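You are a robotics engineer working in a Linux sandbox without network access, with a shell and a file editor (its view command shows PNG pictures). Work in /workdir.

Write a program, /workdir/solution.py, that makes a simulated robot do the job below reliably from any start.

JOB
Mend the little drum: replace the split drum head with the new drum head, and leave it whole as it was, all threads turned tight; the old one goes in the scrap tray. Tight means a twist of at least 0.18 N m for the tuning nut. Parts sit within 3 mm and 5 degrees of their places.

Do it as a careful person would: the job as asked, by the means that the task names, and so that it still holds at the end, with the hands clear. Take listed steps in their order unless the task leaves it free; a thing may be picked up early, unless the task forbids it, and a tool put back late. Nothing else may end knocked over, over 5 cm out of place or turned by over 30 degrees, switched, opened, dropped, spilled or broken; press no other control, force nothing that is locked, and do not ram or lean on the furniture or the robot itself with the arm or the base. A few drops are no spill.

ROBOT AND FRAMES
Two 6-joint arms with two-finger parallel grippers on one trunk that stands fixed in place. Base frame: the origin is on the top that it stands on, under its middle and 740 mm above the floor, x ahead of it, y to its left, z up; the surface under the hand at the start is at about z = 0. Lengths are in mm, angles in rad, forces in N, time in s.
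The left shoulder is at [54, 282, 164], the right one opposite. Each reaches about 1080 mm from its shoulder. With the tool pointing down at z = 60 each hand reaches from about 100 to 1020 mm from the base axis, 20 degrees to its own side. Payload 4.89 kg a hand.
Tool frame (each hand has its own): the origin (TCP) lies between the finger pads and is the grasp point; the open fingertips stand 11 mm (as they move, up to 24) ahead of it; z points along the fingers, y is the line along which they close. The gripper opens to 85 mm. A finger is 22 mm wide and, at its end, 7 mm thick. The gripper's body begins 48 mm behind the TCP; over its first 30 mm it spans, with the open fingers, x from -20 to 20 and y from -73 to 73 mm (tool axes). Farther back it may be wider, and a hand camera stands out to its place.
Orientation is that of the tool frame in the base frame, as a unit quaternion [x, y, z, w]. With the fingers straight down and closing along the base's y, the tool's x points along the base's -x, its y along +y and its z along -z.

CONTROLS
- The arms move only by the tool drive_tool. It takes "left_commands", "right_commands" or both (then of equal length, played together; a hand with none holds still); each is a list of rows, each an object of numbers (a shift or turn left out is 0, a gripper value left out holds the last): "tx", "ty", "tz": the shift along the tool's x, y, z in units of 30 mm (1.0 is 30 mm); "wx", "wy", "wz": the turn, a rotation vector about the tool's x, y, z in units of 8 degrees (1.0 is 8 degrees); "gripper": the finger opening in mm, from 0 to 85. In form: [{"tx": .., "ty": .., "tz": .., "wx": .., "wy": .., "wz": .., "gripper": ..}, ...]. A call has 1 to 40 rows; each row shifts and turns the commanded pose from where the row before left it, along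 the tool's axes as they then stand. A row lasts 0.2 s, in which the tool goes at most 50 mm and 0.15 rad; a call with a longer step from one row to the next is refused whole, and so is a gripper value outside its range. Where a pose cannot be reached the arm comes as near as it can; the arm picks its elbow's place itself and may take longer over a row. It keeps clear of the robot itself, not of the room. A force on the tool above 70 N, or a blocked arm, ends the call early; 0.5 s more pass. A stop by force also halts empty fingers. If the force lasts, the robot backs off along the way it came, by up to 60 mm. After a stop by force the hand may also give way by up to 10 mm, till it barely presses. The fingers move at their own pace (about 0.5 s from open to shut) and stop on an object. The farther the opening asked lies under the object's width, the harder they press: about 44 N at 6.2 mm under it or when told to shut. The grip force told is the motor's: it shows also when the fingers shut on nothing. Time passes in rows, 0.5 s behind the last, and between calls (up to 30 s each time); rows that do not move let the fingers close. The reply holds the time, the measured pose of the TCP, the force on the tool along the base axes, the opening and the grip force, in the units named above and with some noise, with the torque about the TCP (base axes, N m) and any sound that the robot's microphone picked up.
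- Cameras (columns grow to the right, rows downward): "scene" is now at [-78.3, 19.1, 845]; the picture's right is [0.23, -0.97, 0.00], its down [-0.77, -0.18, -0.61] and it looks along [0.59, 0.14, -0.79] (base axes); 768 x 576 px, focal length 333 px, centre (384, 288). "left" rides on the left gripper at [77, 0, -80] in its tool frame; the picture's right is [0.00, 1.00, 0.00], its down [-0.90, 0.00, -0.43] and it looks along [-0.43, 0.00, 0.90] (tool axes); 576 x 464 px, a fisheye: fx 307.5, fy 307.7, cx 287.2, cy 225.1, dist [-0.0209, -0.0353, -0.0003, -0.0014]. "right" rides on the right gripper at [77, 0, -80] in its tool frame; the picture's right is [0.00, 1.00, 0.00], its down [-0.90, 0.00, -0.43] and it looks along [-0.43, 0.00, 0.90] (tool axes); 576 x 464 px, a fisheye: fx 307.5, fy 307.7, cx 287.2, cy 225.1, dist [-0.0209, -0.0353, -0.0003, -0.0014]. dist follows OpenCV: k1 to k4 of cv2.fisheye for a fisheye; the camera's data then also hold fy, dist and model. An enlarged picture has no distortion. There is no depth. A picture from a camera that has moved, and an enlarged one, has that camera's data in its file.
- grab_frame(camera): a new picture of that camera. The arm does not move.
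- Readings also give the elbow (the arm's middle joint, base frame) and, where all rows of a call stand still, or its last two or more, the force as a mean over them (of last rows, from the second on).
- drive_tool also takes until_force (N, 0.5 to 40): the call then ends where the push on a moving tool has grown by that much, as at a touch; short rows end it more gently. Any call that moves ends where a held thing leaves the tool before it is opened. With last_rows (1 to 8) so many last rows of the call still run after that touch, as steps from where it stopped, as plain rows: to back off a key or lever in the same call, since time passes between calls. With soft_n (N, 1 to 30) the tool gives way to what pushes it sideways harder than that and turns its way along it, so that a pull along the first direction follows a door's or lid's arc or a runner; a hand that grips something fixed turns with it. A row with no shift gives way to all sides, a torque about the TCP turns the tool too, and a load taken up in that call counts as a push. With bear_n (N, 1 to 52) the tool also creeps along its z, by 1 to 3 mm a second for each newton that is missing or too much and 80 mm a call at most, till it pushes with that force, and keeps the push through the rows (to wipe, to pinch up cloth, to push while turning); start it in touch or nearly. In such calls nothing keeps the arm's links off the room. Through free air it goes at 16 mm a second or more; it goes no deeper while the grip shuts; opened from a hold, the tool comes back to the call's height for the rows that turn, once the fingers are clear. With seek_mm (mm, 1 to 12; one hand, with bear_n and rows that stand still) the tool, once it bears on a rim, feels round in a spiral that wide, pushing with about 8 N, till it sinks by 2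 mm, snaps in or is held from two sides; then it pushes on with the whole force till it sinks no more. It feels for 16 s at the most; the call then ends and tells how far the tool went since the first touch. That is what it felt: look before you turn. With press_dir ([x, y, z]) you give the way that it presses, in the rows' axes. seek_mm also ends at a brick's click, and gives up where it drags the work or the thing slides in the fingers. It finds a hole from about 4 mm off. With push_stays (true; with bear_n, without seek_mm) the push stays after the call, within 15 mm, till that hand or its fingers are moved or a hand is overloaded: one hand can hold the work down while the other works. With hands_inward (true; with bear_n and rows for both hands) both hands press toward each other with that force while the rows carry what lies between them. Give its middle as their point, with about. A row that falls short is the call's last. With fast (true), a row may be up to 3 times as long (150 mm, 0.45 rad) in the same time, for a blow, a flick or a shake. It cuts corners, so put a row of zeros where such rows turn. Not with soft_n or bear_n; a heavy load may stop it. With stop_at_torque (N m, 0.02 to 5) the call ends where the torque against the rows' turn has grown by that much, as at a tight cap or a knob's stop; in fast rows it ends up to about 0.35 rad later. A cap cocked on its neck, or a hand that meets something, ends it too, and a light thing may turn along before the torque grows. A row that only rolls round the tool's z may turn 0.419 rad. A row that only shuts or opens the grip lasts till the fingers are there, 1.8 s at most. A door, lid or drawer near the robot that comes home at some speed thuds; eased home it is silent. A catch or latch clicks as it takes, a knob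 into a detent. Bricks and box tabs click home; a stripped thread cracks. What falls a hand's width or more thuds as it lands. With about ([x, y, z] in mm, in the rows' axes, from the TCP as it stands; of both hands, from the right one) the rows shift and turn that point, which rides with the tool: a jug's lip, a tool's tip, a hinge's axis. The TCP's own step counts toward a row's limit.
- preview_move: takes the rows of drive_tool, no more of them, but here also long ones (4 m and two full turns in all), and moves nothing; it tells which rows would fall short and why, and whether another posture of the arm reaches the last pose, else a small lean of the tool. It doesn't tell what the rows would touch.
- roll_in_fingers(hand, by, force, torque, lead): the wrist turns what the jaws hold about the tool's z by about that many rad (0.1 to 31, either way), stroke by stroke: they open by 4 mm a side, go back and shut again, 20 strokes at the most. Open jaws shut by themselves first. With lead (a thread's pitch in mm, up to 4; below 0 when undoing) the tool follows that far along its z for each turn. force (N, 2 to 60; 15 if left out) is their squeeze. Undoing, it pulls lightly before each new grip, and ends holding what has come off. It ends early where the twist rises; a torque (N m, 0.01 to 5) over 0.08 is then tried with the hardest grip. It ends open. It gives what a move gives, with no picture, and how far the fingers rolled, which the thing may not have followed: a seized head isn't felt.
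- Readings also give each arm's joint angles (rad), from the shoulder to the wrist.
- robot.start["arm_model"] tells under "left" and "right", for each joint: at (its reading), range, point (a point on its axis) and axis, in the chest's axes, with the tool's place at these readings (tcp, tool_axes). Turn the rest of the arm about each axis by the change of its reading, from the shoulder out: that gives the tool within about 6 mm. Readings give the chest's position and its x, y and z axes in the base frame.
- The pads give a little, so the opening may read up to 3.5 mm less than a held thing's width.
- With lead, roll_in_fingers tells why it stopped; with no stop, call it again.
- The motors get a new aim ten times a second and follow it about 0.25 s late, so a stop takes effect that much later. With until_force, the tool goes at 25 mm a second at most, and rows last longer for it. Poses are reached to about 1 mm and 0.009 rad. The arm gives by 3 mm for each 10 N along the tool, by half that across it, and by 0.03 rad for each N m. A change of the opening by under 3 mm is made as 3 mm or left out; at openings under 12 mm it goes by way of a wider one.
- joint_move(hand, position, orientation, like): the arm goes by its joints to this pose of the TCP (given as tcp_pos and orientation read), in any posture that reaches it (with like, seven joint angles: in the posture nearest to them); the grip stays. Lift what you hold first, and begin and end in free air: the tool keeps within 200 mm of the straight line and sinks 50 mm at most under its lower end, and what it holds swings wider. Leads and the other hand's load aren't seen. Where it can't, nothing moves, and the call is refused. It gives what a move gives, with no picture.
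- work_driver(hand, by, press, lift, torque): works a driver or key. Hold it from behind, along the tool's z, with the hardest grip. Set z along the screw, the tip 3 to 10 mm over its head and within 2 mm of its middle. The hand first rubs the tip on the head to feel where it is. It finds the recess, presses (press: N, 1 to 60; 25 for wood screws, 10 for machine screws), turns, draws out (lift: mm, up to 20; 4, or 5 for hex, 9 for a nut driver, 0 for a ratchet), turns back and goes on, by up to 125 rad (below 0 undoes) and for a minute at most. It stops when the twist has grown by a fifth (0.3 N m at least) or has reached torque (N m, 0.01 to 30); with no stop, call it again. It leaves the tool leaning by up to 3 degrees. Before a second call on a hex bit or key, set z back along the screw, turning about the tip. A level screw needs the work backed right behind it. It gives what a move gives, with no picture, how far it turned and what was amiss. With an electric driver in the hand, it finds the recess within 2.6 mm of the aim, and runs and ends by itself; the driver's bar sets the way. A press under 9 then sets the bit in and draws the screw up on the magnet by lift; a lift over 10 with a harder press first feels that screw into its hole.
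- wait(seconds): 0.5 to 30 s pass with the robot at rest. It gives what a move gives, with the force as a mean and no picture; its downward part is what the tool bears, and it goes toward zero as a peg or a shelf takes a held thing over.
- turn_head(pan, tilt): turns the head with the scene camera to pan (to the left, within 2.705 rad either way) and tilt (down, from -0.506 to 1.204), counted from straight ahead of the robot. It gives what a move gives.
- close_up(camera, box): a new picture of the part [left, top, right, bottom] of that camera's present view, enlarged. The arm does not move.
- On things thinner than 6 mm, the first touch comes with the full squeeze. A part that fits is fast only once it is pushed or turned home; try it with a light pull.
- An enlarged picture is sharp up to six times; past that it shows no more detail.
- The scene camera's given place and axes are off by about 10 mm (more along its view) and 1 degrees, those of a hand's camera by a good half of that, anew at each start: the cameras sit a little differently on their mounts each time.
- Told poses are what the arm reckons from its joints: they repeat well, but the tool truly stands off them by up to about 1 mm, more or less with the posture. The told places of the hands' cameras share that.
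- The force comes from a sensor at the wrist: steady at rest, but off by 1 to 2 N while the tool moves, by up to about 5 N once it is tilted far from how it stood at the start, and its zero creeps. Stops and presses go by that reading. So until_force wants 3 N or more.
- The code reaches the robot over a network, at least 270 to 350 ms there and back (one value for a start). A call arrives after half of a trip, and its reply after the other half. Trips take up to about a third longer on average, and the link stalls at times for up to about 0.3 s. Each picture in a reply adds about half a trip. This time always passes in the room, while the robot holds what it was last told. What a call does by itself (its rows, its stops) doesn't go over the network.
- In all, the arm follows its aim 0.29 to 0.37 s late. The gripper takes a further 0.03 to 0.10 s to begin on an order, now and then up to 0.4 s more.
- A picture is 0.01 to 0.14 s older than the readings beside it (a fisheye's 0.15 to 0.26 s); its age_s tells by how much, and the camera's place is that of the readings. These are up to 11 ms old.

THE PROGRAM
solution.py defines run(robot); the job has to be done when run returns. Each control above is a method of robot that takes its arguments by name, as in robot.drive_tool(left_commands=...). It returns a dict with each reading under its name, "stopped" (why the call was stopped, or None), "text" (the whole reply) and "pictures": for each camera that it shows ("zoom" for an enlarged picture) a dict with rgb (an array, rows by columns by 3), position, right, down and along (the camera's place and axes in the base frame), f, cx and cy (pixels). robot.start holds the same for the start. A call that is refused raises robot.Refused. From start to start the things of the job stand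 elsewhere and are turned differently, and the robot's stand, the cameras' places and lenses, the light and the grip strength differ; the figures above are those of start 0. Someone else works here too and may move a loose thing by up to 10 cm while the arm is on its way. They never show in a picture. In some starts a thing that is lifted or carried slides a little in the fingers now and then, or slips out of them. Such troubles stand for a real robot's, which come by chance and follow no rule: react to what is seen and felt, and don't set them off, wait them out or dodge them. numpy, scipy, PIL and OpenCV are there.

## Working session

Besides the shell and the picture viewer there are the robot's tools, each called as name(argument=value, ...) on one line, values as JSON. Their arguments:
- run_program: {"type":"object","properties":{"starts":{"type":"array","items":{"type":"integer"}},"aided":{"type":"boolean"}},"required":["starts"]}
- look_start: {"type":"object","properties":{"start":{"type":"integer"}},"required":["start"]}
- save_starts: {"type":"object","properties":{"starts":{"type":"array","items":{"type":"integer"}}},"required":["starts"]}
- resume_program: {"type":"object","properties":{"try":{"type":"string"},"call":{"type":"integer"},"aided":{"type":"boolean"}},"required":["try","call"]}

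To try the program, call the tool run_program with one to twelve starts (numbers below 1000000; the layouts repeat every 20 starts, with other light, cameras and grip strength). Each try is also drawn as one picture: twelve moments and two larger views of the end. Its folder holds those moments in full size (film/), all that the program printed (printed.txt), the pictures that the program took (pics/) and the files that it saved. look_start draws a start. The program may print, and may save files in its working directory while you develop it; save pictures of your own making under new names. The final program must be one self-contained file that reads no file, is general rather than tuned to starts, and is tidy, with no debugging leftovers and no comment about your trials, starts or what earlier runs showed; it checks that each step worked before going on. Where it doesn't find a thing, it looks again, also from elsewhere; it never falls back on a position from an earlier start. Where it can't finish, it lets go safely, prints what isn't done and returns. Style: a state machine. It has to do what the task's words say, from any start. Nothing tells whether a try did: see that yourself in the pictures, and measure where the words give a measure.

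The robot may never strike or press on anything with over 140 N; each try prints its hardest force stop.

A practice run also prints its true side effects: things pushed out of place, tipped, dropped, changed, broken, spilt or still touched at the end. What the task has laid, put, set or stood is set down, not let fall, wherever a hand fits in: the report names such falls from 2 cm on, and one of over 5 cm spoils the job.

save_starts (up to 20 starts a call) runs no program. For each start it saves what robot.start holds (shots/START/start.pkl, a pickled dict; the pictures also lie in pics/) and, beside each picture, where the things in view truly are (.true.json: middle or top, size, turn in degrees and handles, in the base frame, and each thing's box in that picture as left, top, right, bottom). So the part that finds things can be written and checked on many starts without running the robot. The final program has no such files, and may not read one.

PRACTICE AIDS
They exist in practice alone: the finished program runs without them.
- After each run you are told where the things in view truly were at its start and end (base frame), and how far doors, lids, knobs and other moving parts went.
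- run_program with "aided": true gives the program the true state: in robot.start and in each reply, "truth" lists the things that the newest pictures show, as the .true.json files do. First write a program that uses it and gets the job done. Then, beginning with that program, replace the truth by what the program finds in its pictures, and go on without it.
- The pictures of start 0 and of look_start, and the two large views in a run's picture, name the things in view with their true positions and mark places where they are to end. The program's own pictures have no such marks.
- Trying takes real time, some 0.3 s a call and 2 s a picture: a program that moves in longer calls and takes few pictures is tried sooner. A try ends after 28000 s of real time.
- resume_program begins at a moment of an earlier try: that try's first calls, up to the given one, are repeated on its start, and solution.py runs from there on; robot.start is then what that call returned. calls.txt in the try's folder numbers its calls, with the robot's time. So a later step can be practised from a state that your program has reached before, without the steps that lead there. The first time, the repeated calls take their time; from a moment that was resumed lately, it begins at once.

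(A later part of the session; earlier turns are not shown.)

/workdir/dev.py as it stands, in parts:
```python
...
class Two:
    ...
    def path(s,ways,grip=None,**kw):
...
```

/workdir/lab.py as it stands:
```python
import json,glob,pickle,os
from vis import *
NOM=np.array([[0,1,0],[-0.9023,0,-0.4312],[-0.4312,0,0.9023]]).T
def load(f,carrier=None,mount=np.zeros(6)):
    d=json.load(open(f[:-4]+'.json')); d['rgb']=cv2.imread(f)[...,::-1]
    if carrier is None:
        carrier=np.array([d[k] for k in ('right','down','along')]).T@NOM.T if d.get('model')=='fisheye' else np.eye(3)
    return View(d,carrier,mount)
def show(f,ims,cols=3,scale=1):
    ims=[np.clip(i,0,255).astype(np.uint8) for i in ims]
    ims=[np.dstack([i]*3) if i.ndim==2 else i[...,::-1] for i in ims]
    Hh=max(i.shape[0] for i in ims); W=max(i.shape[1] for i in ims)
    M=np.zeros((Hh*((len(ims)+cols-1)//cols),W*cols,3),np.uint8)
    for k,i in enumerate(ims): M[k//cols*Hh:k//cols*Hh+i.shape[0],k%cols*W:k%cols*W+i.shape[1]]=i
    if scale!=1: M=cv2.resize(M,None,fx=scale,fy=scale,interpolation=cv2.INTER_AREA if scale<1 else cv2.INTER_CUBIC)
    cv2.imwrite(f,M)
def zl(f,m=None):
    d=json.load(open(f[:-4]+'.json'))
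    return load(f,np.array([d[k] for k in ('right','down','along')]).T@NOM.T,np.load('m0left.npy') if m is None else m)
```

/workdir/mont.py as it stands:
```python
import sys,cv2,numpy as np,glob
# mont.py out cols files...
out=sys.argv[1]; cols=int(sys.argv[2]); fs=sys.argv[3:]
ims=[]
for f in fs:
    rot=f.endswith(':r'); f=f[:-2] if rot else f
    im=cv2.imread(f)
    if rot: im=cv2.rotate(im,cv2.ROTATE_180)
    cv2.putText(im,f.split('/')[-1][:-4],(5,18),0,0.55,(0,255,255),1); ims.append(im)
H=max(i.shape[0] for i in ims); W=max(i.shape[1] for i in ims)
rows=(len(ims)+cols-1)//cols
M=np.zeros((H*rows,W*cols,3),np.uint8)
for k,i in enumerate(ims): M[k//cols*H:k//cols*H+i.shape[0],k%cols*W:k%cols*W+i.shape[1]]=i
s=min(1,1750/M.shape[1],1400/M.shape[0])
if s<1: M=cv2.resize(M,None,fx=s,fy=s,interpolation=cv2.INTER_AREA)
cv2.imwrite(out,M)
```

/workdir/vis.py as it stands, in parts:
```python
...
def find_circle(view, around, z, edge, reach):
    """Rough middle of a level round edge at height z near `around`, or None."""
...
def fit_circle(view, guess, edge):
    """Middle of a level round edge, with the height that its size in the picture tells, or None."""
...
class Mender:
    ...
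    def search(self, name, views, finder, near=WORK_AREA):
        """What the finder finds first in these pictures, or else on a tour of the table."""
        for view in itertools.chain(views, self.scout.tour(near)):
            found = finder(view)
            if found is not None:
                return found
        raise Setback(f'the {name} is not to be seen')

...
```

```bash
cd /workdir; for s in 11 3 5; do echo START $s; a=$(grep "##### hoop_off" runs/016_start$s/log.txt | head -1 | cut -d' ' -f3); python3 lg.py 016_start$s $a 400 | grep -v "settle\|release\|>rest\|travel\|take>shift\|see_hoop\|unreach" | cut -c1-150 | sed -e 's/lower>shift/low/' -e 's/ Ms .*//' ; done
```

```text
START 11
111 close_up drum hoo[186, 66, 106]y-97t0 tuning n[499, 280, 14]y-100t0 split dr[173, 68, 95]y-97t0
 = locate [([172.32, 68.38, 115.76]), 0.0, '']
##### hoop_off 111
 = locate [([172.15, 68.42, 115.76]), 0.0, '']
 = plan [0.0, ([172.15, 68.42, 96. , 1.43]), ([410. , 110. , 0. , 1.57])]
118 carry>take c 171.2 67.8 156.1 dz-0.8 d209.0 sq 1 0 side -0 -0 up 0.2 0.1 Mo -0.14
120 carry>take c 172.2 68.3 122.8 dz-0.7 d208.9 sq 1 1 side -0 -0 up 0.2 -0.2 Mo -0.03
121 carry>take c 171.9 68.5 122.6 dz0.3 d192.4 sq 7 9 side -0 -1 up 0.5 2.0 Mo -0.01
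122 carry>take c 171.8 68.5 122.6 dz0.3 d192.2 sq 13 13 side 0 -1 up 1.1 2.4 Mo -0.13
127 tend>shift c 171.9 68.8 176.6 dz0.1 d192.2 sq 14 14 side 0 -1 up -1.6 -2.0 Mo -0.09
128 low c 409.9 110.3 176.1 dz0.0 d192.2 sq 13 13 side 0 -1 up -1.8 -1.7 Mo -0.20
129 low c 409.6 110.4 34.3 dz1.1 d192.5 sq 14 14 side 1 -0 up -1.2 -1.1 Mo 0.10
130 tend>shift c 409.6 110.2 34.2 dz0.8 d192.5 sq 14 14 side 1 -1 up -1.1 -0.9 Mo 0.00
131 low c 409.8 110.0 31.1 dz-0.1 d192.4 sq 14 14 side 1 -1 up -1.2 -1.5 Mo 0.05
132 low c 409.9 109.8 28.2 dz-0.2 d192.6 sq 14 15 side 1 -1 up -1.2 -1.6 Mo -0.03
133 low c 409.8 109.6 26.5 dz0.3 d192.2 sq 14 15 side 2 -0 up 2.6 1.7 Mo 0.05
##### old_head_out 137
140 close_up drum hoo[424, 111, 10]y-89t0
 = see_tray False
 = locate [([170.18, 66.97, 106.57]), (-0.13), '']
 = plan [0.0, ([170.18, 66.97, 88. , 1.44]), ([ 400. , -229.5 , 4. , 2.24])]
156 carry>take c 170.1 66.7 141.3 dz1.8 d207.7 sq 0 1 side -1 -0 up 0.0 -0.1 Mo -0.12
159 carry>take c 170.2 67.6 107.3 dz-1.4 d207.4 sq 0 1 side -0 -0 up 0.0 -0.4 Mo -0.09
162 carry>take c 170.2 67.2 107.4 dz0.7 d190.3 sq 7 4 side -1 -0 up 0.9 1.1 Mo 0.02
163 carry>take c 170.1 67.3 107.4 dz0.8 d189.7 sq 11 10 side -0 -1 up 1.7 2.3 Mo -0.09
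168 tend>shift c 170.2 67.1 169.6 dz0.6 d190.0 sq 13 13 side -0 -1 up -0.9 -0.8 Mo -0.12
169 low c 399.3 -230.1 170.6 dz-2.4 d190.0 sq 10 10 side 1 -1 up -0.9 -0.7 Mo -0.08
170 low c 400.0 -229.3 35.1 dz-3.0 d190.5 sq 9 9 side 1 -2 up -0.2 0.0 Mo -0.14
171 tend>shift c 400.0 -229.6 33.0 dz0.2 d190.3 sq 11 11 side 1 -1 up 0.0 -0.4 Mo -0.02
172 low c 400.1 -229.5 30.2 dz-0.1 d190.2 sq 11 12 side 0 -2 up -0.2 -0.4 Mo -0.16
173 low c 399.8 -229.5 26.9 dz-0.2 d190.5 sq 11 11 side 1 -1 up 0.1 -1.0 Mo 0.01
174 low c 400.2 -229.4 26.3 dz0.0 d190.4 sq 13 10 side 2 -3 up 5.5 7.3 Mo 0.29
##### old_head_out 178
181 close_up split dr[404, -231, 11]y-51t0
 = see_tray True
##### new_head_on 181
 = locate [([172.16, 68.87, 99.45]), (-0.14), '']
 = locate [([322.21, 337.62, 43.6 ]), 0.0, '']
 = plan [0.0, ([322.21, 337.62, 30. , 1.27]), ([172.16, 68.87, 88. , 1.43])]
191 carry>take c 322.5 337.9 83.3 dz2.2 d208.0 sq 0 1 side -1 -0 up -0.2 -0.2 Mo -0.19
193 carry>take c 322.6 337.5 49.5 dz-1.3 d207.7 sq 0 1 side -1 0 up 0.3 0.0 Mo -0.08
195 carry>take c 322.6 337.6 49.8 dz0.9 d189.5 sq 5 5 side -1 -0 up 0.1 0.2 Mo -0.18
196 carry>take c 322.6 338.0 49.8 dz1.6 d189.2 sq 9 11 side -1 0 up -0.1 0.8 Mo -0.10
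201 tend>shift c 322.6 337.2 169.3 dz1.5 d189.0 sq 11 12 side -1 -0 up -0.7 -1.0 Mo -0.16
202 low c 172.3 68.9 167.9 dz-1.2 d188.5 sq 11 12 side -2 1 up -0.2 -0.9 Mo -0.15
203 low c 172.4 68.8 132.6 dz-0.4 d189.0 sq 11 12 side -2 1 up -0.1 -0.9 Mo -0.16
204 tend>shift c 172.4 69.1 133.6 dz1.5 d188.9 sq 10 11 side -1 0 up -0.5 -0.5 Mo -0.06
205 low c 172.6 68.8 130.7 dz1.8 d188.9 sq 10 11 side -1 0 up -0.5 -0.3 Mo -0.12
206 low c 172.4 68.8 127.2 dz1.3 d189.1 sq 10 11 side -1 0 up -0.3 -0.2 Mo -0.21
207 low c 172.3 68.8 124.2 dz1.7 d189.0 sq 10 11 side -1 0 up -0.8 -0.2 Mo -0.14
208 low c 172.6 68.7 121.2 dz1.7 d188.9 sq 11 11 side -1 -1 up 0.0 0.1 Mo -0.21
209 low c 172.4 68.8 118.2 dz1.6 d188.7 sq 10 10 side -0 0 up -0.3 -0.2 Mo -0.01
210 low c 172.6 68.5 115.6 dz1.6 d188.9 sq 11 11 side -1 1 up -0.2 -0.1 Mo -0.15
211 low c 172.2 68.7 112.5 dz2.1 d188.9 sq 11 11 side -1 -0 up -0.4 -0.3 Mo -0.13
212 low c 172.2 68.8 109.2 dz1.9 d189.4 sq 10 10 side -1 0 up 0.0 -0.4 Mo -0.11
213 low c 172.6 69.2 107.5 dz0.4 d189.2 sq 11 12 side -1 1 up 2.3 4.2 Mo -0.04
##### hoop_on 217
220 close_up new drum[173, 69, 95]y-163t0
 = locate [([172.21, 69.41, 101.74]), (-0.15), '']
 = locate [([410. , 110.78, 20.48]), (-0.01), '']
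 = plan [0.0, ([410. , 110.78, 0. , 1.56]), ([172.21, 69.41, 96. , 1.43])]
227 carry>take c 409.6 111.0 61.0 dz-0.2 d208.0 sq -0 0 side -1 -0 up 0.1 -0.2 Mo -0.19
229 carry>take c 410.1 110.8 25.9 dz-0.5 d207.8 sq 1 1 side -0 -1 up 0.5 -0.3 Mo -0.10
232 carry>take c 410.1 110.8 26.7 dz0.4 d192.6 sq 7 7 side 1 -1 up -0.3 -0.5 Mo -0.02
233 carry>take c 409.9 110.8 26.7 dz0.4 d192.5 sq 11 11 side 1 -0 up -0.3 0.9 Mo -0.00
238 tend>shift c 410.5 110.4 177.0 dz0.6 d192.4 sq 12 13 side 0 -2 up -1.2 -1.6 Mo -0.25
239 low c 172.6 69.2 177.7 dz0.3 d192.3 sq 12 12 side 1 -1 up -1.2 -1.1 Mo 0.01
240 low c 171.8 68.9 149.3 dz0.7 d192.7 sq 11 12 side 0 -1 up -0.8 -1.2 Mo -0.13
241 tend>shift c 172.6 69.3 148.6 dz0.8 d192.5 sq 13 14 side -0 -1 up -1.2 -1.4 Mo -0.15
242 low c 172.2 69.2 145.5 dz0.2 d192.2 sq 12 13 side 1 -1 up -1.1 -1.1 Mo -0.11
243 low c 172.0 69.1 142.9 dz0.0 d192.5 sq 11 11 side 1 -2 up -0.8 -1.7 Mo -0.14
244 low c 172.1 69.3 139.9 dz-0.6 d192.3 sq 12 13 side 1 -2 up -0.9 -1.2 Mo -0.14
245 low c 172.1 69.2 137.4 dz-0.5 d192.3 sq 12 13 side 1 -1 up -1.1 -1.5 Mo -0.04
246 low c 172.0 69.1 134.0 dz-0.2 d192.7 sq 12 12 side 0 -1 up -1.2 -1.5 Mo -0.15
247 low c 172.2 69.5 130.5 dz0.0 d192.4 sq 12 13 side -0 -1 up -0.9 -1.4 Mo -0.14
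248 low c 172.0 69.1 128.0 dz-0.2 d192.2 sq 11 12 side 1 -1 up -1.0 -1.5 Mo -0.04
249 low c 172.1 69.0 125.0 dz-0.1 d192.5 sq 11 11 side 0 -0 up -1.1 -2.1 Mo -0.04
250 low c 172.1 69.3 122.7 dz0.1 d192.3 sq 13 15 side -0 -1 up 0.8 1.3 Mo -0.19
251 low c 172.4 69.4 121.9 dz-0.3 d192.6 sq 14 14 side -0 -1 up 6.9 6.5 Mo -0.31
##### nuts_on 255
258 close_up drum hoo[186, 68, 106]y-97t0
START 3
97 close_up drum hoo[325, 168, 106]y-54t0 tuning n[519, 460, 14]y-113t0 split dr[314, 160, 95]y-54t0
 = locate [([314.23, 160.13, 115.72]), 0.0, '']
##### hoop_off 97
 = locate [([314.11, 160.22, 116.05]), 0.0, '']
 = plan [0.0, ([314.11, 160.22, 96. , 1.16]), ([ 380. , -400. , 0. , 1.57])]
104 carry>take c 313.2 159.3 155.3 dz-0.4 d207.8 sq -0 1 side -0 0 up 1.3 0.9 Mo -0.00
107 carry>take c 314.1 159.8 122.3 dz0.4 d209.0 sq -0 1 side 0 0 up 0.7 0.9 Mo 0.10
108 carry>take c 314.0 160.4 122.8 dz-0.3 d193.2 sq 8 10 side 1 2 up 0.5 2.5 Mo 0.06
109 carry>take c 314.3 160.3 122.8 dz-0.3 d193.2 sq 13 14 side -1 0 up 0.4 3.2 Mo 0.07
114 tend>shift c 314.6 159.9 176.8 dz0.3 d192.9 sq 13 14 side -0 1 up -1.2 -0.6 Mo 0.13
115 low c 379.4 -400.4 177.3 dz-3.6 d191.9 sq 10 10 side -1 1 up -0.3 -1.0 Mo 0.10
116 low c 379.6 -400.0 35.4 dz-4.4 d191.8 sq 9 10 side 1 -0 up -0.5 -0.4 Mo 0.07
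117 tend>shift c 380.4 -400.2 34.5 dz0.1 d191.9 sq 9 10 side 1 -1 up -1.2 -0.4 Mo 0.07
118 low c 380.5 -400.2 31.6 dz0.2 d191.7 sq 10 11 side 0 -1 up -0.1 -0.5 Mo -0.03
119 low c 380.6 -400.1 28.8 dz-0.4 d191.5 sq 10 11 side 1 -0 up -0.9 -0.8 Mo 0.03
120 low c 380.5 -400.4 26.8 dz0.1 d191.6 sq 12 12 side 1 -1 up 3.1 2.2 Mo 0.16
##### old_head_out 124
127 close_up drum hoo[387, -389, 10]y-30t0
 = see_tray False
 = locate [([313.73, 160.05, 101.36]), (0.63), '']
 = plan [0.0, ([313.73, 160.05, 88. , 1.15]), ([ 350.5 , -130.5 , 4. , 2.24])]
134 carry>take c 314.0 159.7 141.1 dz0.1 d208.0 sq -0 1 side -0 1 up 0.4 1.2 Mo 0.13
135 carry>take c 314.1 160.1 107.5 dz0.9 d207.8 sq -0 1 side 0 1 up 0.7 0.6 Mo 0.14
137 carry>take c 313.7 160.4 107.3 dz-0.9 d191.4 sq 7 8 side -0 2 up 0.5 2.0 Mo 0.13
138 carry>take c 313.9 160.6 107.5 dz-0.6 d191.0 sq 13 13 side 0 0 up 0.1 3.8 Mo 0.08
143 tend>shift c 313.8 160.4 169.6 dz0.1 d190.8 sq 11 12 side -1 1 up 0.2 -0.1 Mo 0.09
144 low c 350.6 -130.2 168.5 dz-2.6 d189.4 sq 9 10 side 0 -1 up 0.7 0.6 Mo -0.05
145 low c 350.1 -129.6 33.5 dz-3.5 d188.9 sq 9 10 side -0 -1 up 0.6 0.9 Mo -0.14
146 tend>shift c 350.6 -130.3 33.6 dz0.0 d189.5 sq 7 9 side 0 -1 up 0.3 0.7 Mo -0.04
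147 low c 351.0 -130.6 30.3 dz0.4 d189.3 sq 8 9 side 1 -1 up 0.6 0.9 Mo -0.04
148 low c 350.9 -130.6 27.2 dz0.5 d189.4 sq 9 10 side 1 -1 up 0.6 0.8 Mo -0.01
149 low c 350.8 -130.4 26.4 dz0.9 d189.3 sq 10 11 side 0 -1 up 6.3 6.9 Mo 0.08
##### old_head_out 153
156 close_up split dr[352, -131, 11]y9t0
 = see_tray True
##### new_head_on 156
 = locate [([313.85, 160.98, 99.6 ]), (0.63), '']
 = locate [([304.81, 448.21, 43.49]), 0.0, '']
 = plan [0.55, ([304.81, 448.21, 30. , 0.97]), ([313.85, 160.98, 88. , 2.2 ])]
172 carry>take c 309.4 445.1 78.0 dz-0.5 d211.0 sq -0 1 side -1 0 up 0.3 2.4 Mo -0.31
175 carry>take c 309.6 445.2 43.0 dz0.4 d211.0 sq -0 1 side -1 0 up 0.0 3.2 Mo -0.35
176 carry>take c 309.6 445.4 43.6 dz0.7 d194.8 sq 6 8 side -1 0 up 0.3 2.5 Mo -0.26
177 carry>take c 309.4 445.8 43.8 dz1.1 d194.5 sq 11 13 side -3 0 up 0.6 4.3 Mo -0.32
182 tend>shift c 309.1 445.6 163.6 dz0.6 d194.2 sq 12 13 side -2 1 up -0.1 1.9 Mo -0.26
183 low c 318.2 164.2 164.2 dz1.3 d194.4 sq 13 12 side -1 -0 up 0.2 3.4 Mo -0.43
184 low c 318.2 164.2 128.5 dz0.4 d194.5 sq 14 13 side -1 -0 up 0.3 3.3 Mo -0.47
185 tend>shift c 318.2 164.4 127.5 dz1.1 d194.3 sq 17 17 side -1 -0 up -0.3 3.4 Mo -0.45
186 low c 317.6 164.1 124.2 dz1.9 d194.3 sq 16 17 side -0 -0 up -0.3 3.4 Mo -0.41
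187 low c 317.9 164.2 121.2 dz1.1 d194.2 sq 16 16 side -0 0 up -0.2 3.3 Mo -0.34
188 low c 317.9 164.2 118.2 dz1.3 d194.0 sq 17 17 side -0 -0 up -0.7 3.5 Mo -0.39
189 low c 318.1 164.1 115.1 dz1.2 d194.3 sq 16 15 side -1 0 up 0.2 3.2 Mo -0.39
190 low c 317.8 164.4 112.2 dz1.8 d194.3 sq 15 15 side -0 -0 up -0.1 3.5 Mo -0.42
191 low c 317.9 163.9 109.5 dz0.6 d194.2 sq 16 15 side -0 -0 up -0.4 3.7 Mo -0.37
192 low c 317.7 164.2 106.3 dz1.2 d194.4 sq 15 15 side -0 -0 up -0.3 3.5 Mo -0.38
193 low c 317.5 164.2 102.7 dz1.6 d194.3 sq 15 15 side -1 -0 up 0.2 3.0 Mo -0.39
194 low c 317.7 163.9 101.2 dz0.3 d194.0 sq 16 16 side -0 -0 up 1.3 6.8 Mo -0.49
195 low c 318.5 164.5 100.0 dz-1.0 d194.5 sq 18 17 side 1 -3 up 6.9 13.1 Mo -0.53
##### hoop_on 199
202 close_up new drum[315, 162, 95]y-120t0
 = locate [([314.29, 162.27, 101.97]), (0.64), '']
 = locate [([ 380.71, -400.8 , 20.79]), (-1.04), '']
 = plan [0.0, ([ 380.71, -400.8 , 0. , 1.57]), ([314.29, 162.27, 96. , 1.16])]
213 carry>take c 380.5 -400.5 60.4 dz-1.3 d207.2 sq -0 1 side -0 0 up 0.6 1.0 Mo 0.04
216 carry>take c 380.5 -400.9 26.9 dz-0.4 d208.9 sq -0 1 side -0 0 up 0.8 1.2 Mo 0.06
217 carry>take c 380.6 -401.0 26.4 dz0.1 d191.7 sq 2 4 side -1 0 up 1.5 1.0 Mo 0.08
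218 carry>take c 380.9 -401.0 26.5 dz0.0 d191.6 sq 8 9 side -1 0 up 3.0 -0.7 Mo 0.11
219 carry>take c 381.0 -400.9 26.7 dz-0.4 d191.5 sq 13 15 side -0 1 up 3.3 -0.4 Mo 0.16
224 tend>shift c 381.5 -400.6 176.8 dz0.4 d191.6 sq 13 14 side 0 0 up -0.9 -1.4 Mo 0.03
225 low c 313.8 161.9 176.4 dz7.8 d192.9 sq 15 17 side -0 1 up -1.2 -0.2 Mo 0.08
226 low c 314.2 162.1 148.6 dz7.2 d192.9 sq 15 16 side -1 2 up -1.3 0.6 Mo 0.15
227 tend>shift c 314.7 162.2 148.6 dz0.7 d193.2 sq 14 15 side -0 1 up -0.4 -1.1 Mo 0.09
228 low c 314.6 162.6 145.5 dz0.4 d192.9 sq 14 16 side 0 1 up -0.7 -0.6 Mo 0.13
229 low c 314.6 162.4 142.7 dz0.2 d193.1 sq 14 15 side -0 1 up -0.7 -0.5 Mo 0.09
230 low c 314.8 162.2 140.2 dz0.5 d192.8 sq 14 16 side 0 2 up 0.6 0.7 Mo -0.03
231 low c 314.2 162.5 137.9 dz0.1 d193.1 sq 12 18 side -1 -1 up 0.9 4.1 Mo -0.10
232 low c 314.1 162.4 142.6 dz0.2 d192.8 sq 12 14 side -0 1 up -1.1 -0.9 Mo 0.17
233 low c 313.5 163.8 142.6 dz-0.4 d193.2 sq 11 16 side -1 3 up -1.2 -0.5 Mo 0.13
234 tend>shift c 313.5 164.3 142.7 dz-0.3 d193.1 sq 13 18 side -1 3 up -1.2 -0.6 Mo 0.20
235 low c 313.6 164.3 139.9 dz1.0 d192.9 sq 16 18 side -2 2 up -1.1 -0.8 Mo 0.09
236 low c 314.2 164.4 137.9 dz-0.2 d193.1 sq 15 18 side -2 1 up 2.0 3.2 Mo -0.15
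237 low c 313.8 164.4 142.3 dz0.4 d193.1 sq 14 16 side -2 3 up -1.4 -1.0 Mo -0.07
238 low c 312.7 162.8 142.2 dz0.5 d192.9 sq 15 16 side -1 2 up -1.2 -1.0 Mo 0.15
239 tend>shift c 312.6 162.2 142.8 dz-0.6 d192.7 sq 15 16 side -2 2 up -0.5 -1.4 Mo 0.08
240 low c 312.9 162.3 140.4 dz-0.1 d193.0 sq 16 17 side -1 2 up -0.8 -0.8 Mo 0.09
241 low c 313.1 162.4 137.6 dz0.2 d192.8 sq 14 15 side -2 2 up 0.9 -0.9 Mo -0.12
242 low c 312.8 162.3 134.6 dz0.5 d193.2 sq 17 20 side -1 2 up 0.5 0.2 Mo -0.14
243 low c 312.6 162.6 139.8 dz-0.8 d193.0 sq 16 16 side 0 1 up -1.0 -1.3 Mo 0.10
244 low c 313.4 161.2 139.8 dz-0.7 d193.0 sq 16 15 side -1 -1 up -0.9 -1.4 Mo 0.11
245 tend>shift c 313.2 160.4 140.1 dz0.1 d193.0 sq 17 17 side -2 -1 up -1.5 -0.8 Mo 0.15
246 low c 313.0 160.2 137.2 dz0.3 d193.0 sq 16 15 side -0 -0 up -0.5 0.2 Mo 0.20
247 low c 313.2 160.4 134.0 dz-0.4 d192.7 sq 15 16 side -2 1 up -0.9 -0.1 Mo 0.09
248 low c 313.4 160.3 130.8 dz-0.5 d193.2 sq 14 14 side -0 -1 up -0.4 0.4 Mo 0.19
249 low c 313.1 160.2 128.4 dz0.2 d193.2 sq 17 17 side 0 1 up 0.5 2.0 Mo 0.26
250 low c 313.5 160.3 125.8 dz0.4 d193.1 sq 17 17 side -0 1 up 1.3 1.7 Mo 0.30
##### nuts_on 254
257 close_up new drum[314, 161, 95]y-120t0 drum hoo[325, 168, 106]y-53t0
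START 5
104 close_up drum hoo[344, 100, 106]y-50t0 tuning n[459, 579, 14]y-99t0 split dr[334, 91, 95]y-50t0
 = locate [([333.69, 91.45, 115.94]), 0.0, '']
##### hoop_off 104
 = locate [([333.69, 91.59, 115.96]), 0.0, '']
 = plan [0.0, ([333.69, 91.59, 96. , 1.22]), ([ 380. , -415. , 0. , 1.57])]
111 carry>take c 333.3 91.5 156.4 dz-0.6 d209.9 sq 0 -0 side 0 -0 up -0.1 0.7 Mo 0.05
113 carry>take c 333.7 91.4 122.8 dz0.3 d209.0 sq 1 -1 side -0 -0 up 0.0 0.6 Mo -0.06
114 carry>take c 333.5 91.5 122.7 dz0.0 d192.3 sq 7 7 side -0 0 up -0.4 1.5 Mo 0.03
115 carry>take c 333.5 91.5 122.7 dz0.0 d192.1 sq 12 13 side -0 -1 up -0.6 3.2 Mo 0.01
120 tend>shift c 333.8 91.8 177.1 dz-0.1 d192.1 sq 14 13 side -0 0 up -2.1 -1.2 Mo -0.00
121 low c 381.9 -414.6 178.1 dz-0.7 d192.3 sq 13 11 side -2 2 up -1.1 -1.6 Mo 0.10
122 low c 381.4 -415.0 36.1 dz-1.8 d192.2 sq 13 13 side -2 2 up -0.4 -1.2 Mo -0.02
123 tend>shift c 380.2 -414.9 34.1 dz0.3 d192.1 sq 13 12 side -1 1 up -0.8 -0.9 Mo -0.03
124 low c 380.4 -415.1 31.1 dz0.3 d192.5 sq 13 12 side -1 1 up -0.9 -1.2 Mo 0.05
125 low c 380.3 -414.8 28.6 dz0.4 d192.1 sq 13 12 side -0 1 up -1.2 -1.4 Mo 0.09
126 low c 380.2 -415.1 26.5 dz0.6 d192.4 sq 14 12 side -2 -0 up 1.9 2.3 Mo -0.13
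##### old_head_out 130
133 close_up drum hoo[386, -404, 10]y-30t0
 = see_tray False
 = locate [([333.29, 91.46, 101.43]), (0.71), '']
 = plan [0.0, ([333.29, 91.46, 88. , 1.23]), ([ 350.5 , -181.5 , 4. , 2.24])]
140 carry>take c 333.4 91.8 141.2 dz1.6 d207.6 sq -0 -0 side 1 0 up 0.5 0.3 Mo 0.09
143 carry>take c 333.8 91.0 107.7 dz-0.6 d206.2 sq 1 -0 side -0 -0 up 0.1 0.7 Mo -0.05
146 carry>take c 333.0 91.1 107.2 dz0.5 d190.4 sq 3 3 side -0 1 up -0.4 0.9 Mo -0.03
147 carry>take c 332.9 91.1 107.2 dz0.5 d190.1 sq 8 8 side -0 -0 up -0.3 2.0 Mo 0.02
148 carry>take c 333.2 91.4 107.2 dz0.8 d189.7 sq 14 13 side 0 0 up -0.3 2.3 Mo -0.02
153 tend>shift c 333.3 91.3 169.1 dz1.0 d189.5 sq 12 11 side 0 -0 up -1.0 0.2 Mo 0.03
154 low c 349.6 -181.5 170.2 dz0.2 d189.5 sq 13 13 side 0 1 up -0.4 0.1 Mo 0.10
155 low c 349.4 -182.3 35.0 dz-0.8 d189.8 sq 12 12 side -0 1 up 0.0 0.2 Mo 0.05
156 tend>shift c 350.6 -181.1 32.9 dz1.7 d189.8 sq 12 11 side 2 -1 up 0.7 0.1 Mo 0.00
157 low c 350.5 -181.4 29.8 dz0.6 d189.6 sq 13 13 side 2 -2 up 0.2 0.3 Mo 0.04
158 low c 350.7 -181.2 27.4 dz0.7 d189.5 sq 14 12 side 1 -2 up -0.1 2.3 Mo -0.05
159 low c 350.6 -181.2 26.7 dz-0.2 d189.8 sq 11 10 side 2 -3 up 3.4 9.8 Mo 0.01
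##### old_head_out 163
166 close_up split dr[353, -184, 11]y8t0
 = see_tray True
##### new_head_on 166
 = locate [([332.77, 91.64, 99.39]), (0.7), '']
 = locate [([374.34, 398.52, 43.52]), 0.0, '']
 = plan [0.0, ([374.34, 398.52, 30. , 1.57]), ([332.77, 91.64, 88. , 1.23])]
176 carry>take c 375.3 398.7 83.4 dz-0.2 d208.0 sq 0 -1 side 0 1 up 0.3 0.2 Mo 0.13
178 carry>take c 374.1 398.6 49.9 dz-0.3 d206.8 sq 0 -0 side 0 0 up 0.6 -0.2 Mo 0.08
181 carry>take c 374.0 398.4 49.8 dz0.8 d190.6 sq 3 3 side 1 -1 up -0.1 0.5 Mo 0.03
182 carry>take c 374.6 398.8 49.7 dz0.4 d190.1 sq 8 9 side 1 -1 up 0.1 2.9 Mo 0.00
183 carry>take c 374.6 398.6 50.0 dz1.1 d189.8 sq 14 14 side 2 -1 up 0.2 3.4 Mo -0.03
188 tend>shift c 374.9 398.7 170.0 dz-0.6 d189.8 sq 14 13 side 1 -1 up 0.1 -0.7 Mo 0.03
189 low c 332.5 91.6 170.2 dz-1.3 d189.8 sq 15 13 side 3 -2 up -0.1 -0.3 Mo 0.08
190 low c 332.4 91.5 134.3 dz-1.8 d189.8 sq 13 12 side 2 -2 up 0.2 0.0 Mo -0.06
191 tend>shift c 333.0 91.8 133.6 dz0.9 d189.6 sq 13 13 side 2 -1 up -0.3 -0.1 Mo 0.09
192 low c 333.0 91.6 130.9 dz0.6 d189.6 sq 13 12 side 2 -1 up -0.5 0.0 Mo 0.10
193 low c 333.1 91.6 127.8 dz1.6 d189.8 sq 13 12 side 2 -1 up -0.1 0.4 Mo 0.09
194 low c 333.1 91.4 125.2 dz0.6 d189.7 sq 12 12 side 1 -1 up 0.5 -0.1 Mo -0.06
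195 low c 333.2 91.3 122.2 dz1.3 d190.0 sq 12 12 side 1 -1 up 0.0 0.6 Mo 0.01
196 low c 333.0 91.3 118.7 dz1.9 d189.8 sq 12 11 side 2 -2 up -0.2 0.1 Mo 0.02
197 low c 332.6 91.4 115.8 dz1.7 d189.7 sq 12 11 side 2 -1 up 0.2 0.0 Mo 0.10
198 low c 332.9 91.4 113.1 dz1.0 d189.9 sq 12 11 side 1 -1 up -0.4 0.2 Mo 0.02
199 low c 332.9 91.3 110.1 dz1.0 d189.6 sq 13 12 side 2 -1 up -0.5 0.1 Mo 0.04
200 low c 333.1 91.5 107.6 dz0.8 d189.7 sq 13 12 side 1 -1 up 1.1 3.7 Mo 0.18
##### hoop_on 204
207 close_up new drum[334, 91, 95]y162t0
 = locate [([333.41, 91.29, 101.73]), (0.71), '']
 = locate [([ 379.73, -415.06, 20.4 ]), (-1.05), '']
!!!!! setback the hands find no way to carry the hoop
##### hoop_on 221
 = locate [([333.32, 91.24, 101.33]), (0.71), '']
 = locate [([ 379.93, -414.68, 20.47]), (-1.05), '']
!!!!! setback the hands find no way to carry the hoop
```

```bash
cd /workdir; python3 lg.py 016_start5 50 104 | grep -v "settle\|release\|>rest\|see_hoop\|unreach" | cut -c1-170; python3 lg.py 016_start11 48 80 | grep -v "settle\|release\|>rest\|see_hoop\|unreach" | cut -c1-170
```

```text
50 put>leave l 180.6 40.2 88.3 0.00 F 0.5 0.6 -0.4 M -0.09 0.06 -0.01 w 46.4 
##### nuts_off 50
52 hover>travel l 390.1 93.0 318.1 0.00 F 0.0 -0.3 0.6 M 0.03 0.00 -0.03 w 85.2 
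53 close_up drum hoo[363, 100, 106]y-59t0 tuning n[181, 40, 14]y-68t0 tuning n[260, 145, 113]y-59t0 tuning n[352, -12, 113]y-59t0 split dr[351, 93, 95]y-59t0
 = locate [([351.73, 93.29, 116.05]), 0.0, '']
 = sweep [(-3.42), (2.34)]
55 come_down>travel l 259.9 144.6 165.5 -3.42 F 0.4 0.4 -0.2 M -0.07 0.08 -0.01 w 40.4 
58 unscrew>come_down l 260.3 145.2 141.3 -3.41 F -0.2 0.5 0.7 M -0.08 -0.01 0.01 w 40.4 
59 unscrew>grip l 260.1 145.1 141.6 -3.41 F -0.5 -0.1 0.6 M -0.01 -0.02 -0.02 w 26.0 
60 unscrew l 260.1 145.5 142.6 2.35 F -0.2 -0.5 -0.2 M 0.04 0.00 -0.04 w 24.0 
61 unscrew l 260.0 145.2 143.2 2.34 F 0.3 4.8 0.7 M -0.12 0.07 -0.04 w 25.6 
62 unscrew l 260.8 144.9 143.7 2.34 F 1.0 1.1 -0.1 M -0.04 0.08 -0.03 w 25.6 
63 unscrew l 260.1 144.7 145.3 2.34 F -0.2 -0.2 -0.4 M 0.09 -0.11 -0.02 w 24.0 
64 unscrew l 259.7 145.2 146.8 2.34 F -0.2 0.4 0.2 M -0.06 0.02 -0.03 w 25.6 
65 unscrew l 260.2 144.6 146.4 2.34 F 0.8 0.3 -0.1 M 0.11 0.05 -0.04 w 25.6 
66 unscrew l 260.2 145.3 147.7 2.35 F 0.0 0.1 -0.1 M -0.02 0.02 -0.01 w 24.0 
67 unscrew>pulls_off l 260.0 145.4 164.6 2.35 F 0.5 1.0 -1.1 M -0.15 0.07 -0.03 w 24.0 
69 put>travel l 540.6 519.7 55.9 -0.00 F 0.8 -0.6 -0.2 M 0.06 0.12 0.00 w 24.0 
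70 set_down>put l 540.9 520.0 42.7 0.00 F 0.7 0.1 1.2 M -0.01 0.07 -0.01 w 24.0 ST 7 (left hand): the force on the tool changed 
71 leave>grip l 540.9 520.0 42.7 0.00 F 0.7 0.1 1.0 M 0.00 0.09 -0.01 w 46.4 
72 put>leave l 540.5 519.8 87.3 0.00 F 0.1 0.1 0.0 M 0.00 0.03 0.00 w 46.4 
##### nuts_off 72
74 hover>travel l 388.2 92.8 319.6 0.00 F 0.1 0.4 0.8 M -0.08 0.02 -0.02 w 85.2 
75 close_up drum hoo[363, 100, 106]y-60t0 tuning n[541, 520, 14]y-68t0 tuning n[352, -12, 113]y-60t0 split dr[351, 93, 95]y-60t0
 = locate [([351.23, 93.55, 116.3 ]), 0.0, '']
 = sweep [(-3.6), (2.16)]
77 come_down>travel l 351.8 -11.5 165.8 -3.60 F -0.2 -0.4 -0.2 M 0.04 -0.01 0.00 w 40.4 
78 unscrew>come_down l 351.8 -11.8 141.5 -3.59 F 0.2 -0.1 0.7 M 0.03 0.03 -0.03 w 40.4 
79 unscrew>grip l 351.9 -11.7 141.7 -3.60 F 0.0 0.1 0.2 M 0.02 -0.01 -0.01 w 25.2 
80 unscrew l 352.1 -11.8 142.6 2.16 F 0.6 -0.2 0.6 M 0.01 -0.01 -0.02 w 25.2 
81 unscrew l 350.8 -11.5 143.2 2.16 F -0.4 0.1 1.5 M -0.04 0.08 -0.02 w 24.0 
82 unscrew l 352.6 -13.0 143.9 2.17 F 0.9 -3.0 0.2 M -0.02 0.04 -0.03 w 25.6 
83 unscrew l 349.3 -9.7 145.4 2.16 F -3.0 2.8 0.3 M 0.01 0.21 -0.05 w 25.6 
84 unscrew l 354.2 -13.2 146.1 2.16 F 2.9 -3.3 -0.1 M 0.00 -0.01 -0.04 w 24.0 
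85 unscrew l 349.7 -10.9 146.8 2.16 F -3.2 1.9 0.0 M 0.00 -0.04 -0.04 w 25.6 
86 unscrew l 352.7 -12.2 148.4 2.17 F 0.9 -2.6 1.5 M 0.00 -0.01 -0.02 w 25.6 
87 unscrew>pulls_off l 353.0 -12.5 149.0 2.17 F 0.7 -2.0 0.1 M -0.01 0.08 -0.02 w 25.6 ST 3 (left hand): the force on the tool changed 
88 unscrew>pulls_off l 352.5 -12.1 148.4 2.17 F 3.1 -1.8 0.7 M -0.21 0.04 0.00 w 25.2 
89 unscrew l 350.1 -9.9 148.2 2.16 F -2.4 2.9 1.1 M 0.10 0.19 -0.02 w 24.0 
90 unscrew>pulls_off l 350.5 -10.0 152.2 2.17 F 0.4 0.6 0.0 M -0.09 0.07 -0.01 w 24.0 ST 4 (left hand): the force on the tool changed 
91 unscrew>pulls_off l 350.4 -10.4 148.1 2.16 F -0.5 1.2 -1.1 M -0.05 -0.05 0.01 w 24.0 
92 unscrew l 353.0 -11.9 150.3 2.17 F 3.3 0.4 0.4 M 0.03 -0.12 -0.05 w 24.0 
93 unscrew>pulls_off l 352.1 -11.7 150.4 2.16 F -0.3 0.5 0.3 M -0.06 0.01 0.00 w 24.0 ST 3 (left hand): the force on the tool changed 
94 unscrew>pulls_off l 352.3 -11.7 150.3 2.17 F -2.3 0.0 0.4 M -0.05 0.16 0.00 w 24.0 
95 unscrew l 352.1 -11.8 150.5 2.17 F -1.8 -0.2 -0.4 M 0.00 0.12 -0.03 w 25.6 
96 unscrew>pulls_off l 352.3 -12.0 166.9 2.16 F 0.1 0.2 -0.8 M -0.03 0.02 -0.01 w 25.6 
98 put>travel l 459.0 580.1 57.2 0.00 F 0.1 -0.1 -0.6 M 0.04 0.01 -0.01 w 25.6 
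99 set_down>put l 458.9 580.0 45.2 0.00 F 0.7 -0.5 1.1 M 0.08 0.04 -0.01 w 25.6 ST 7 (left hand): the force on the tool changed 
100 leave>grip l 458.9 580.0 45.1 0.00 F 0.6 -0.4 0.5 M 0.06 0.08 -0.01 w 45.6 
101 put>leave l 459.0 580.0 89.9 0.00 F -0.1 -0.5 0.3 M 0.07 -0.02 -0.03 w 45.6 
##### nuts_off 101
103 hover>travel l 387.2 95.0 320.8 -0.01 F 0.0 0.1 0.2 M -0.03 0.00 -0.03 w 85.2 
104 close_up drum hoo[344, 100, 106]y-50t0 tuning n[459, 579, 14]y-99t0 split dr[334, 91, 95]y-50t0
 = locate [([333.69, 91.45, 115.94]), 0.0, '']
##### hoop_off 104
48 put>leave l 159.9 -140.4 87.7 -0.00 F -0.5 0.0 -0.7 M 0.00 -0.08 -0.02 w 45.9 
##### nuts_off 48
50 hover>travel l 206.5 62.8 318.7 0.00 F 0.1 0.1 -0.1 M -0.01 0.01 -0.01 w 84.8 
51 close_up drum hoo[185, 58, 106]y-103t0 tuning n[160, -140, 14]y-83t0 tuning n[140, 162, 113]y-103t0 tuning n[100, -16, 113]y-103t0 split dr[172, 61, 95]y-103t0
 = locate [([171.32, 61.64, 115.92]), 0.0, '']
 = sweep [(-3.62), (2.14)]
53 come_down>travel l 142.3 162.5 164.3 -3.62 F 0.4 0.1 -0.1 M -0.01 0.04 0.00 w 40.3 
56 unscrew>come_down l 142.0 162.3 141.5 -3.62 F -0.4 0.2 -0.3 M -0.03 -0.07 -0.01 w 40.3 
57 unscrew>grip l 141.8 161.9 141.8 -3.63 F -0.2 -0.6 -0.2 M 0.12 -0.07 -0.11 w 25.1 
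58 unscrew l 142.3 161.9 142.4 2.14 F 3.3 -2.5 -0.3 M -0.04 -0.06 -0.04 w 26.1 
59 unscrew l 141.5 163.0 142.8 2.13 F -1.0 1.0 -0.5 M -0.19 -0.10 -0.02 w 24.1 
60 unscrew l 140.9 163.5 144.5 2.14 F -4.6 4.9 1.5 M 0.01 0.16 -0.04 w 24.1 
61 unscrew l 143.5 160.4 145.3 2.13 F 0.4 -3.4 -0.4 M 0.00 0.00 -0.03 w 24.1 
62 unscrew l 141.1 163.9 146.2 2.14 F -4.2 4.6 0.9 M -0.04 0.14 -0.05 w 24.1 
63 unscrew l 143.4 161.4 146.7 2.13 F -0.2 -3.9 0.1 M -0.05 -0.04 -0.04 w 24.1 
64 unscrew l 140.0 163.8 148.6 2.14 F -5.9 2.9 2.3 M 0.02 0.19 -0.02 w 25.7 
65 unscrew>pulls_off l 141.9 162.8 163.9 2.14 F -0.3 -0.2 -0.9 M 0.03 -0.04 -0.03 w 25.7 
75 put>travel l 521.2 378.9 56.6 -0.01 F -0.1 0.2 -0.8 M -0.03 -0.02 -0.01 w 25.7 
76 set_down>put l 519.9 379.5 43.6 -0.01 F 0.1 0.6 0.1 M -0.06 -0.02 -0.01 w 25.7 ST 7 (left hand): the force on the tool changed 
77 leave>grip l 519.8 379.5 43.5 -0.01 F 0.0 0.3 0.0 M -0.04 -0.03 -0.01 w 45.9 
78 put>leave l 520.4 379.7 88.7 0.00 F -0.3 0.3 -0.8 M -0.06 -0.05 -0.03 w 45.9 
##### nuts_off 78
80 hover>travel l 209.0 61.0 319.6 0.00 F 0.1 0.3 -0.6 M -0.04 0.01 -0.02 w 84.8 
```

```bash
cd /workdir; cat > probe.py <<'E'
def run(robot):
    for c in ('scene','left','right'):
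        r=robot.grab_frame(camera=c)
        print(c,[(t['name'][:10],t['centre'],t['yaw'],t['tilt']) for t in r.get('truth',[]) if 'centre' in t and any(k in t['name'] for k in('hoop','head'))])
    print(r['left_tcp_pos'],r['right_tcp_pos'])
E
cp probe.py solution.py
```

```text
(no output)
```

resume_program(try="016_start0", call=113, aided=true)

```text
start 0: the program crashed; ended at 319 s after 3 calls; force stops 0; side effects: dr hoop is still touched; picture: runs/017_start0/film.png
truly, at the start (base frame, mm): drum shell middle [397.0, 55.0, 58.0], turned -74.0 degrees; new drum head middle [251.0, 324.0, 37.0], turned 164.0 degrees; drum hoop middle [398.0, 56.0, 106.0], turned -74.0 degrees; tuning nut middle [486.0, 81.0, 113.0], turned -74.0 degrees; tuning nut middle [310.0, 125.0, 113.0], turned -74.0 degrees; tuning nut middle [359.0, -50.0, 113.0], turned -74.0 degrees; split drum head middle [385.0, 52.0, 95.0], turned -74.0 degrees; scrap top [400.0, -230.0, 4.0], turned -90.0 degrees; drum leaflet middle [657.0, 150.0, 133.0], turned -95.0 degrees; stock box middle [760.0, 450.0, 28.0], turned -89.0 degrees; scrap tray middle [400.0, -230.0, 15.0], turned -90.0 degrees; single sleeve middle [688.0, -452.0, 10.0], turned -89.0 degrees; single sleeve middle [693.0, -447.0, 6.0], turned -89.0 degrees; single sleeve middle [693.0, -454.0, 2.0], turned -93.0 degrees
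truly, at the end (base frame, mm): drum shell middle [398.0, 55.0, 58.0], turned -74.0 degrees; new drum head middle [251.0, 324.0, 37.0], turned 164.0 degrees; drum hoop middle [228.0, -70.0, 159.0], turned -90.0 degrees; tuning nut middle [459.0, 240.0, 14.0], turned -85.0 degrees; tuning nut middle [220.0, -39.0, 14.0], turned -158.0 degrees; split drum head middle [386.0, 51.0, 95.0], turned -74.0 degrees; scrap top [400.0, -230.0, 4.0], turned -90.0 degrees; scrap tray middle [400.0, -230.0, 15.0], turned -90.0 degrees
scene [('new drum h', [251.0, 324.0, 37.0], 164.0, 0), ('drum hoop', [228.0, -70.0, 159.0], -90.0, 0), ('split drum', [386.0, 51.0, 95.0], -74.0, 0)]
left [('new drum h', [251.0, 324.0, 37.0], 164.0, 0), ('drum hoop', [228.0, -70.0, 159.0], -90.0, 0), ('split drum', [386.0, 51.0, 95.0], -74.0, 0)]
right [('new drum h', [251.0, 324.0, 37.0], 164.0, 0), ('drum hoop', [228.0, -70.0, 159.0], -90.0, 0), ('split drum', [386.0, 51.0, 95.0], -74.0, 0)]
Traceback (most recent call last):
  File "solution.py", line 5, in run
    print(r['left_tcp_pos'],r['right_tcp_pos'])
          ~^^^^^^^^^^^^^^^^
KeyError: 'left_tcp_pos'
```

```bash
cd /workdir; ls runs/016_start0/pics | grep png | tr '\n' ' '; ls runs/017_start0/pics; python3 mont.py v/a.png 3 runs/017_start0/pics/*.png runs/016_start0/pics/$(ls runs/016_start0/pics | grep zoom.png | tail -1) runs/016_start11/pics/$(ls runs/016_start11/pics | grep zoom.png | sed -n 11p)
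```

```text
000_left.png 000_right.png 000_scene.png 001_left.png 003_scene.png 006_zoom.png 007_left.png 011_zoom.png 012_left.png 016_zoom.png 017_left.png 020_zoom.png 022_left.png 025_left.png 029_left.png 033_left.png 037_zoom.png 069_zoom.png 099_zoom.png 125_zoom.png 128_zoom.png 175_zoom.png 204_zoom.png 207_zoom.png 210_zoom.png 214_zoom.png 243_zoom.png 247_zoom.png 250_zoom.png 293_zoom.png 147_scene.json
147_scene.png
148_left.json
148_left.png
149_right.json
149_right.png
```

View /workdir/v/a.png

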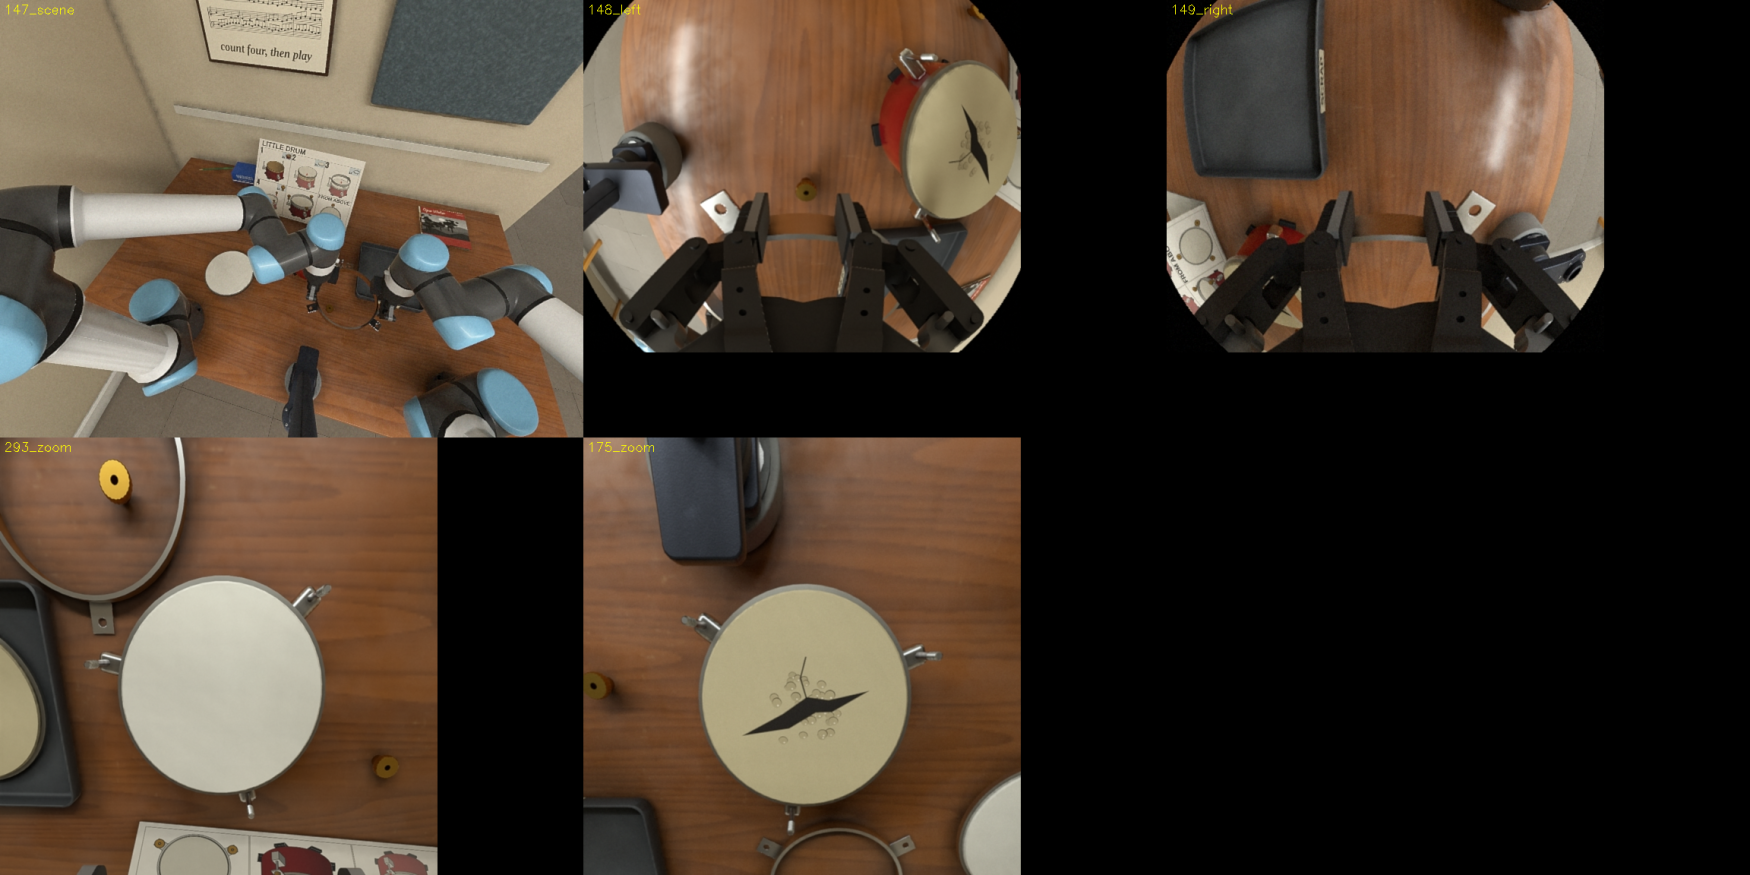

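```bash
cd /workdir; cat >> lab.py <<'E'
import re
def zooms(run):
    """(call, state, file, following log line) for each close_up of a dev run"""
    fs=sorted(glob.glob(f'runs/{run}/pics/*_zoom.png'),key=lambda f:int(os.path.basename(f).split('_')[0])); out=[]; state=None
    ls=open(f'runs/{run}/log.txt').read().split('\n')
    for i,l in enumerate(ls):
        if l.startswith('#####'): state=l.split()[1]
        m=re.match(r'(\d+) close_up',l)
        if m: out.append((int(m.group(1)),state,fs[len(out)],ls[i+1]))
    return out
def mount_of(run):
    f=max(glob.glob(f'runs/{run}/state_*.pkl'),key=lambda f:int(f.split('_')[-1][:-4]))
    return pickle.load(open(f,'rb'))['mount']
E
cat > t9.py <<'E'
from lab import *
np.set_printoptions(suppress=True,precision=2)
for s in (0,9,11,19,3,5):
    run=f'016_start{s}'; m=mount_of(run)
    for call,state,f,nxt in zooms(run):
        if 'locate' not in nxt or state not in('old_head_out','new_head_on','hoop_on'): continue
        p=np.array(re.search(r'array\(\[([^\]]*)\]',nxt).group(1).split(','),float)
        if state=='new_head_on' and p[2]>90 or p[2]<30: continue
        z=96 if p[2]>90 else 38
        v=zl(f,m); out=[]
        for edge in ((87,(1,0.5,0)),(87,(1,0.5,-0.3))):
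            r=find_circle(v,p,z,edge,110.); q=None if r is None else fit_circle(v,r,edge); out.append(q)
        print(s,call,state,p,*out)
E
python3 t9.py
```

```text
0 178 old_head_out [383.98  51.94 106.41] [386.22  51.14  96.57] [386.26  51.11  96.47]
0 212 new_head_on [251.4  324.22  43.55] [251.68 324.41  38.81] [251.68 324.39  38.67]
0 253 hoop_on [378.85  50.85 107.  ] [381.58  51.16  96.41] [381.61  51.16  96.29]
9 139 old_head_out [481.12  83.9  102.22] [481.54  84.03  97.23] [481.53  84.01  97.09]
9 175 new_head_on [409.39 328.36  44.28] [409.72 328.52  39.07] [409.73 328.5   38.88]
9 209 hoop_on [480.98  83.62 102.65] [481.34  83.76  96.99] [480.67  83.93  93.44]
11 152 old_head_out [170.18  66.97 106.57] [172.31  68.38  97.08] [172.36  68.41  96.92]
11 187 new_head_on [322.21 337.62  43.6 ] [322.47 337.92  38.77] [322.48 337.89  38.59]
11 220 hoop_on [172.21  69.41 101.74] [172.39  69.55  96.55] [172.44  69.55  96.45]
19 133 old_head_out [225.98 137.81 107.35] [228.18 135.98  96.76] [228.24 135.96  96.61]
19 167 new_head_on [259.52 397.16  43.8 ] [259.82 397.26  38.93] [259.82 397.26  38.8 ]
19 184 new_head_on [259.21 397.33  43.88] [259.55 397.46  38.88] [259.56 397.46  38.72]
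3 130 old_head_out [313.73 160.05 101.36] [314.03 160.18  96.6 ] [314.03 160.18  96.5 ]
3 162 new_head_on [304.81 448.21  43.49] [305.05 448.34  38.73] [305.06 448.34  38.58]
3 202 hoop_on [314.29 162.27 101.97] [314.52 162.4   96.66] [314.5  162.4   96.51]
5 136 old_head_out [333.29  91.46 101.43] [333.59  91.59  96.61] [333.6   91.59  96.52]
5 172 new_head_on [374.34 398.52  43.52] [374.62 398.67  38.64] [374.64 398.67  38.49]
5 207 hoop_on [333.41  91.29 101.73] [333.69  91.38  96.5 ] [332.86  91.42  93.11]
5 224 hoop_on [333.32  91.24 101.33] [333.59  91.34  96.08] [332.75  91.31  92.76]
```

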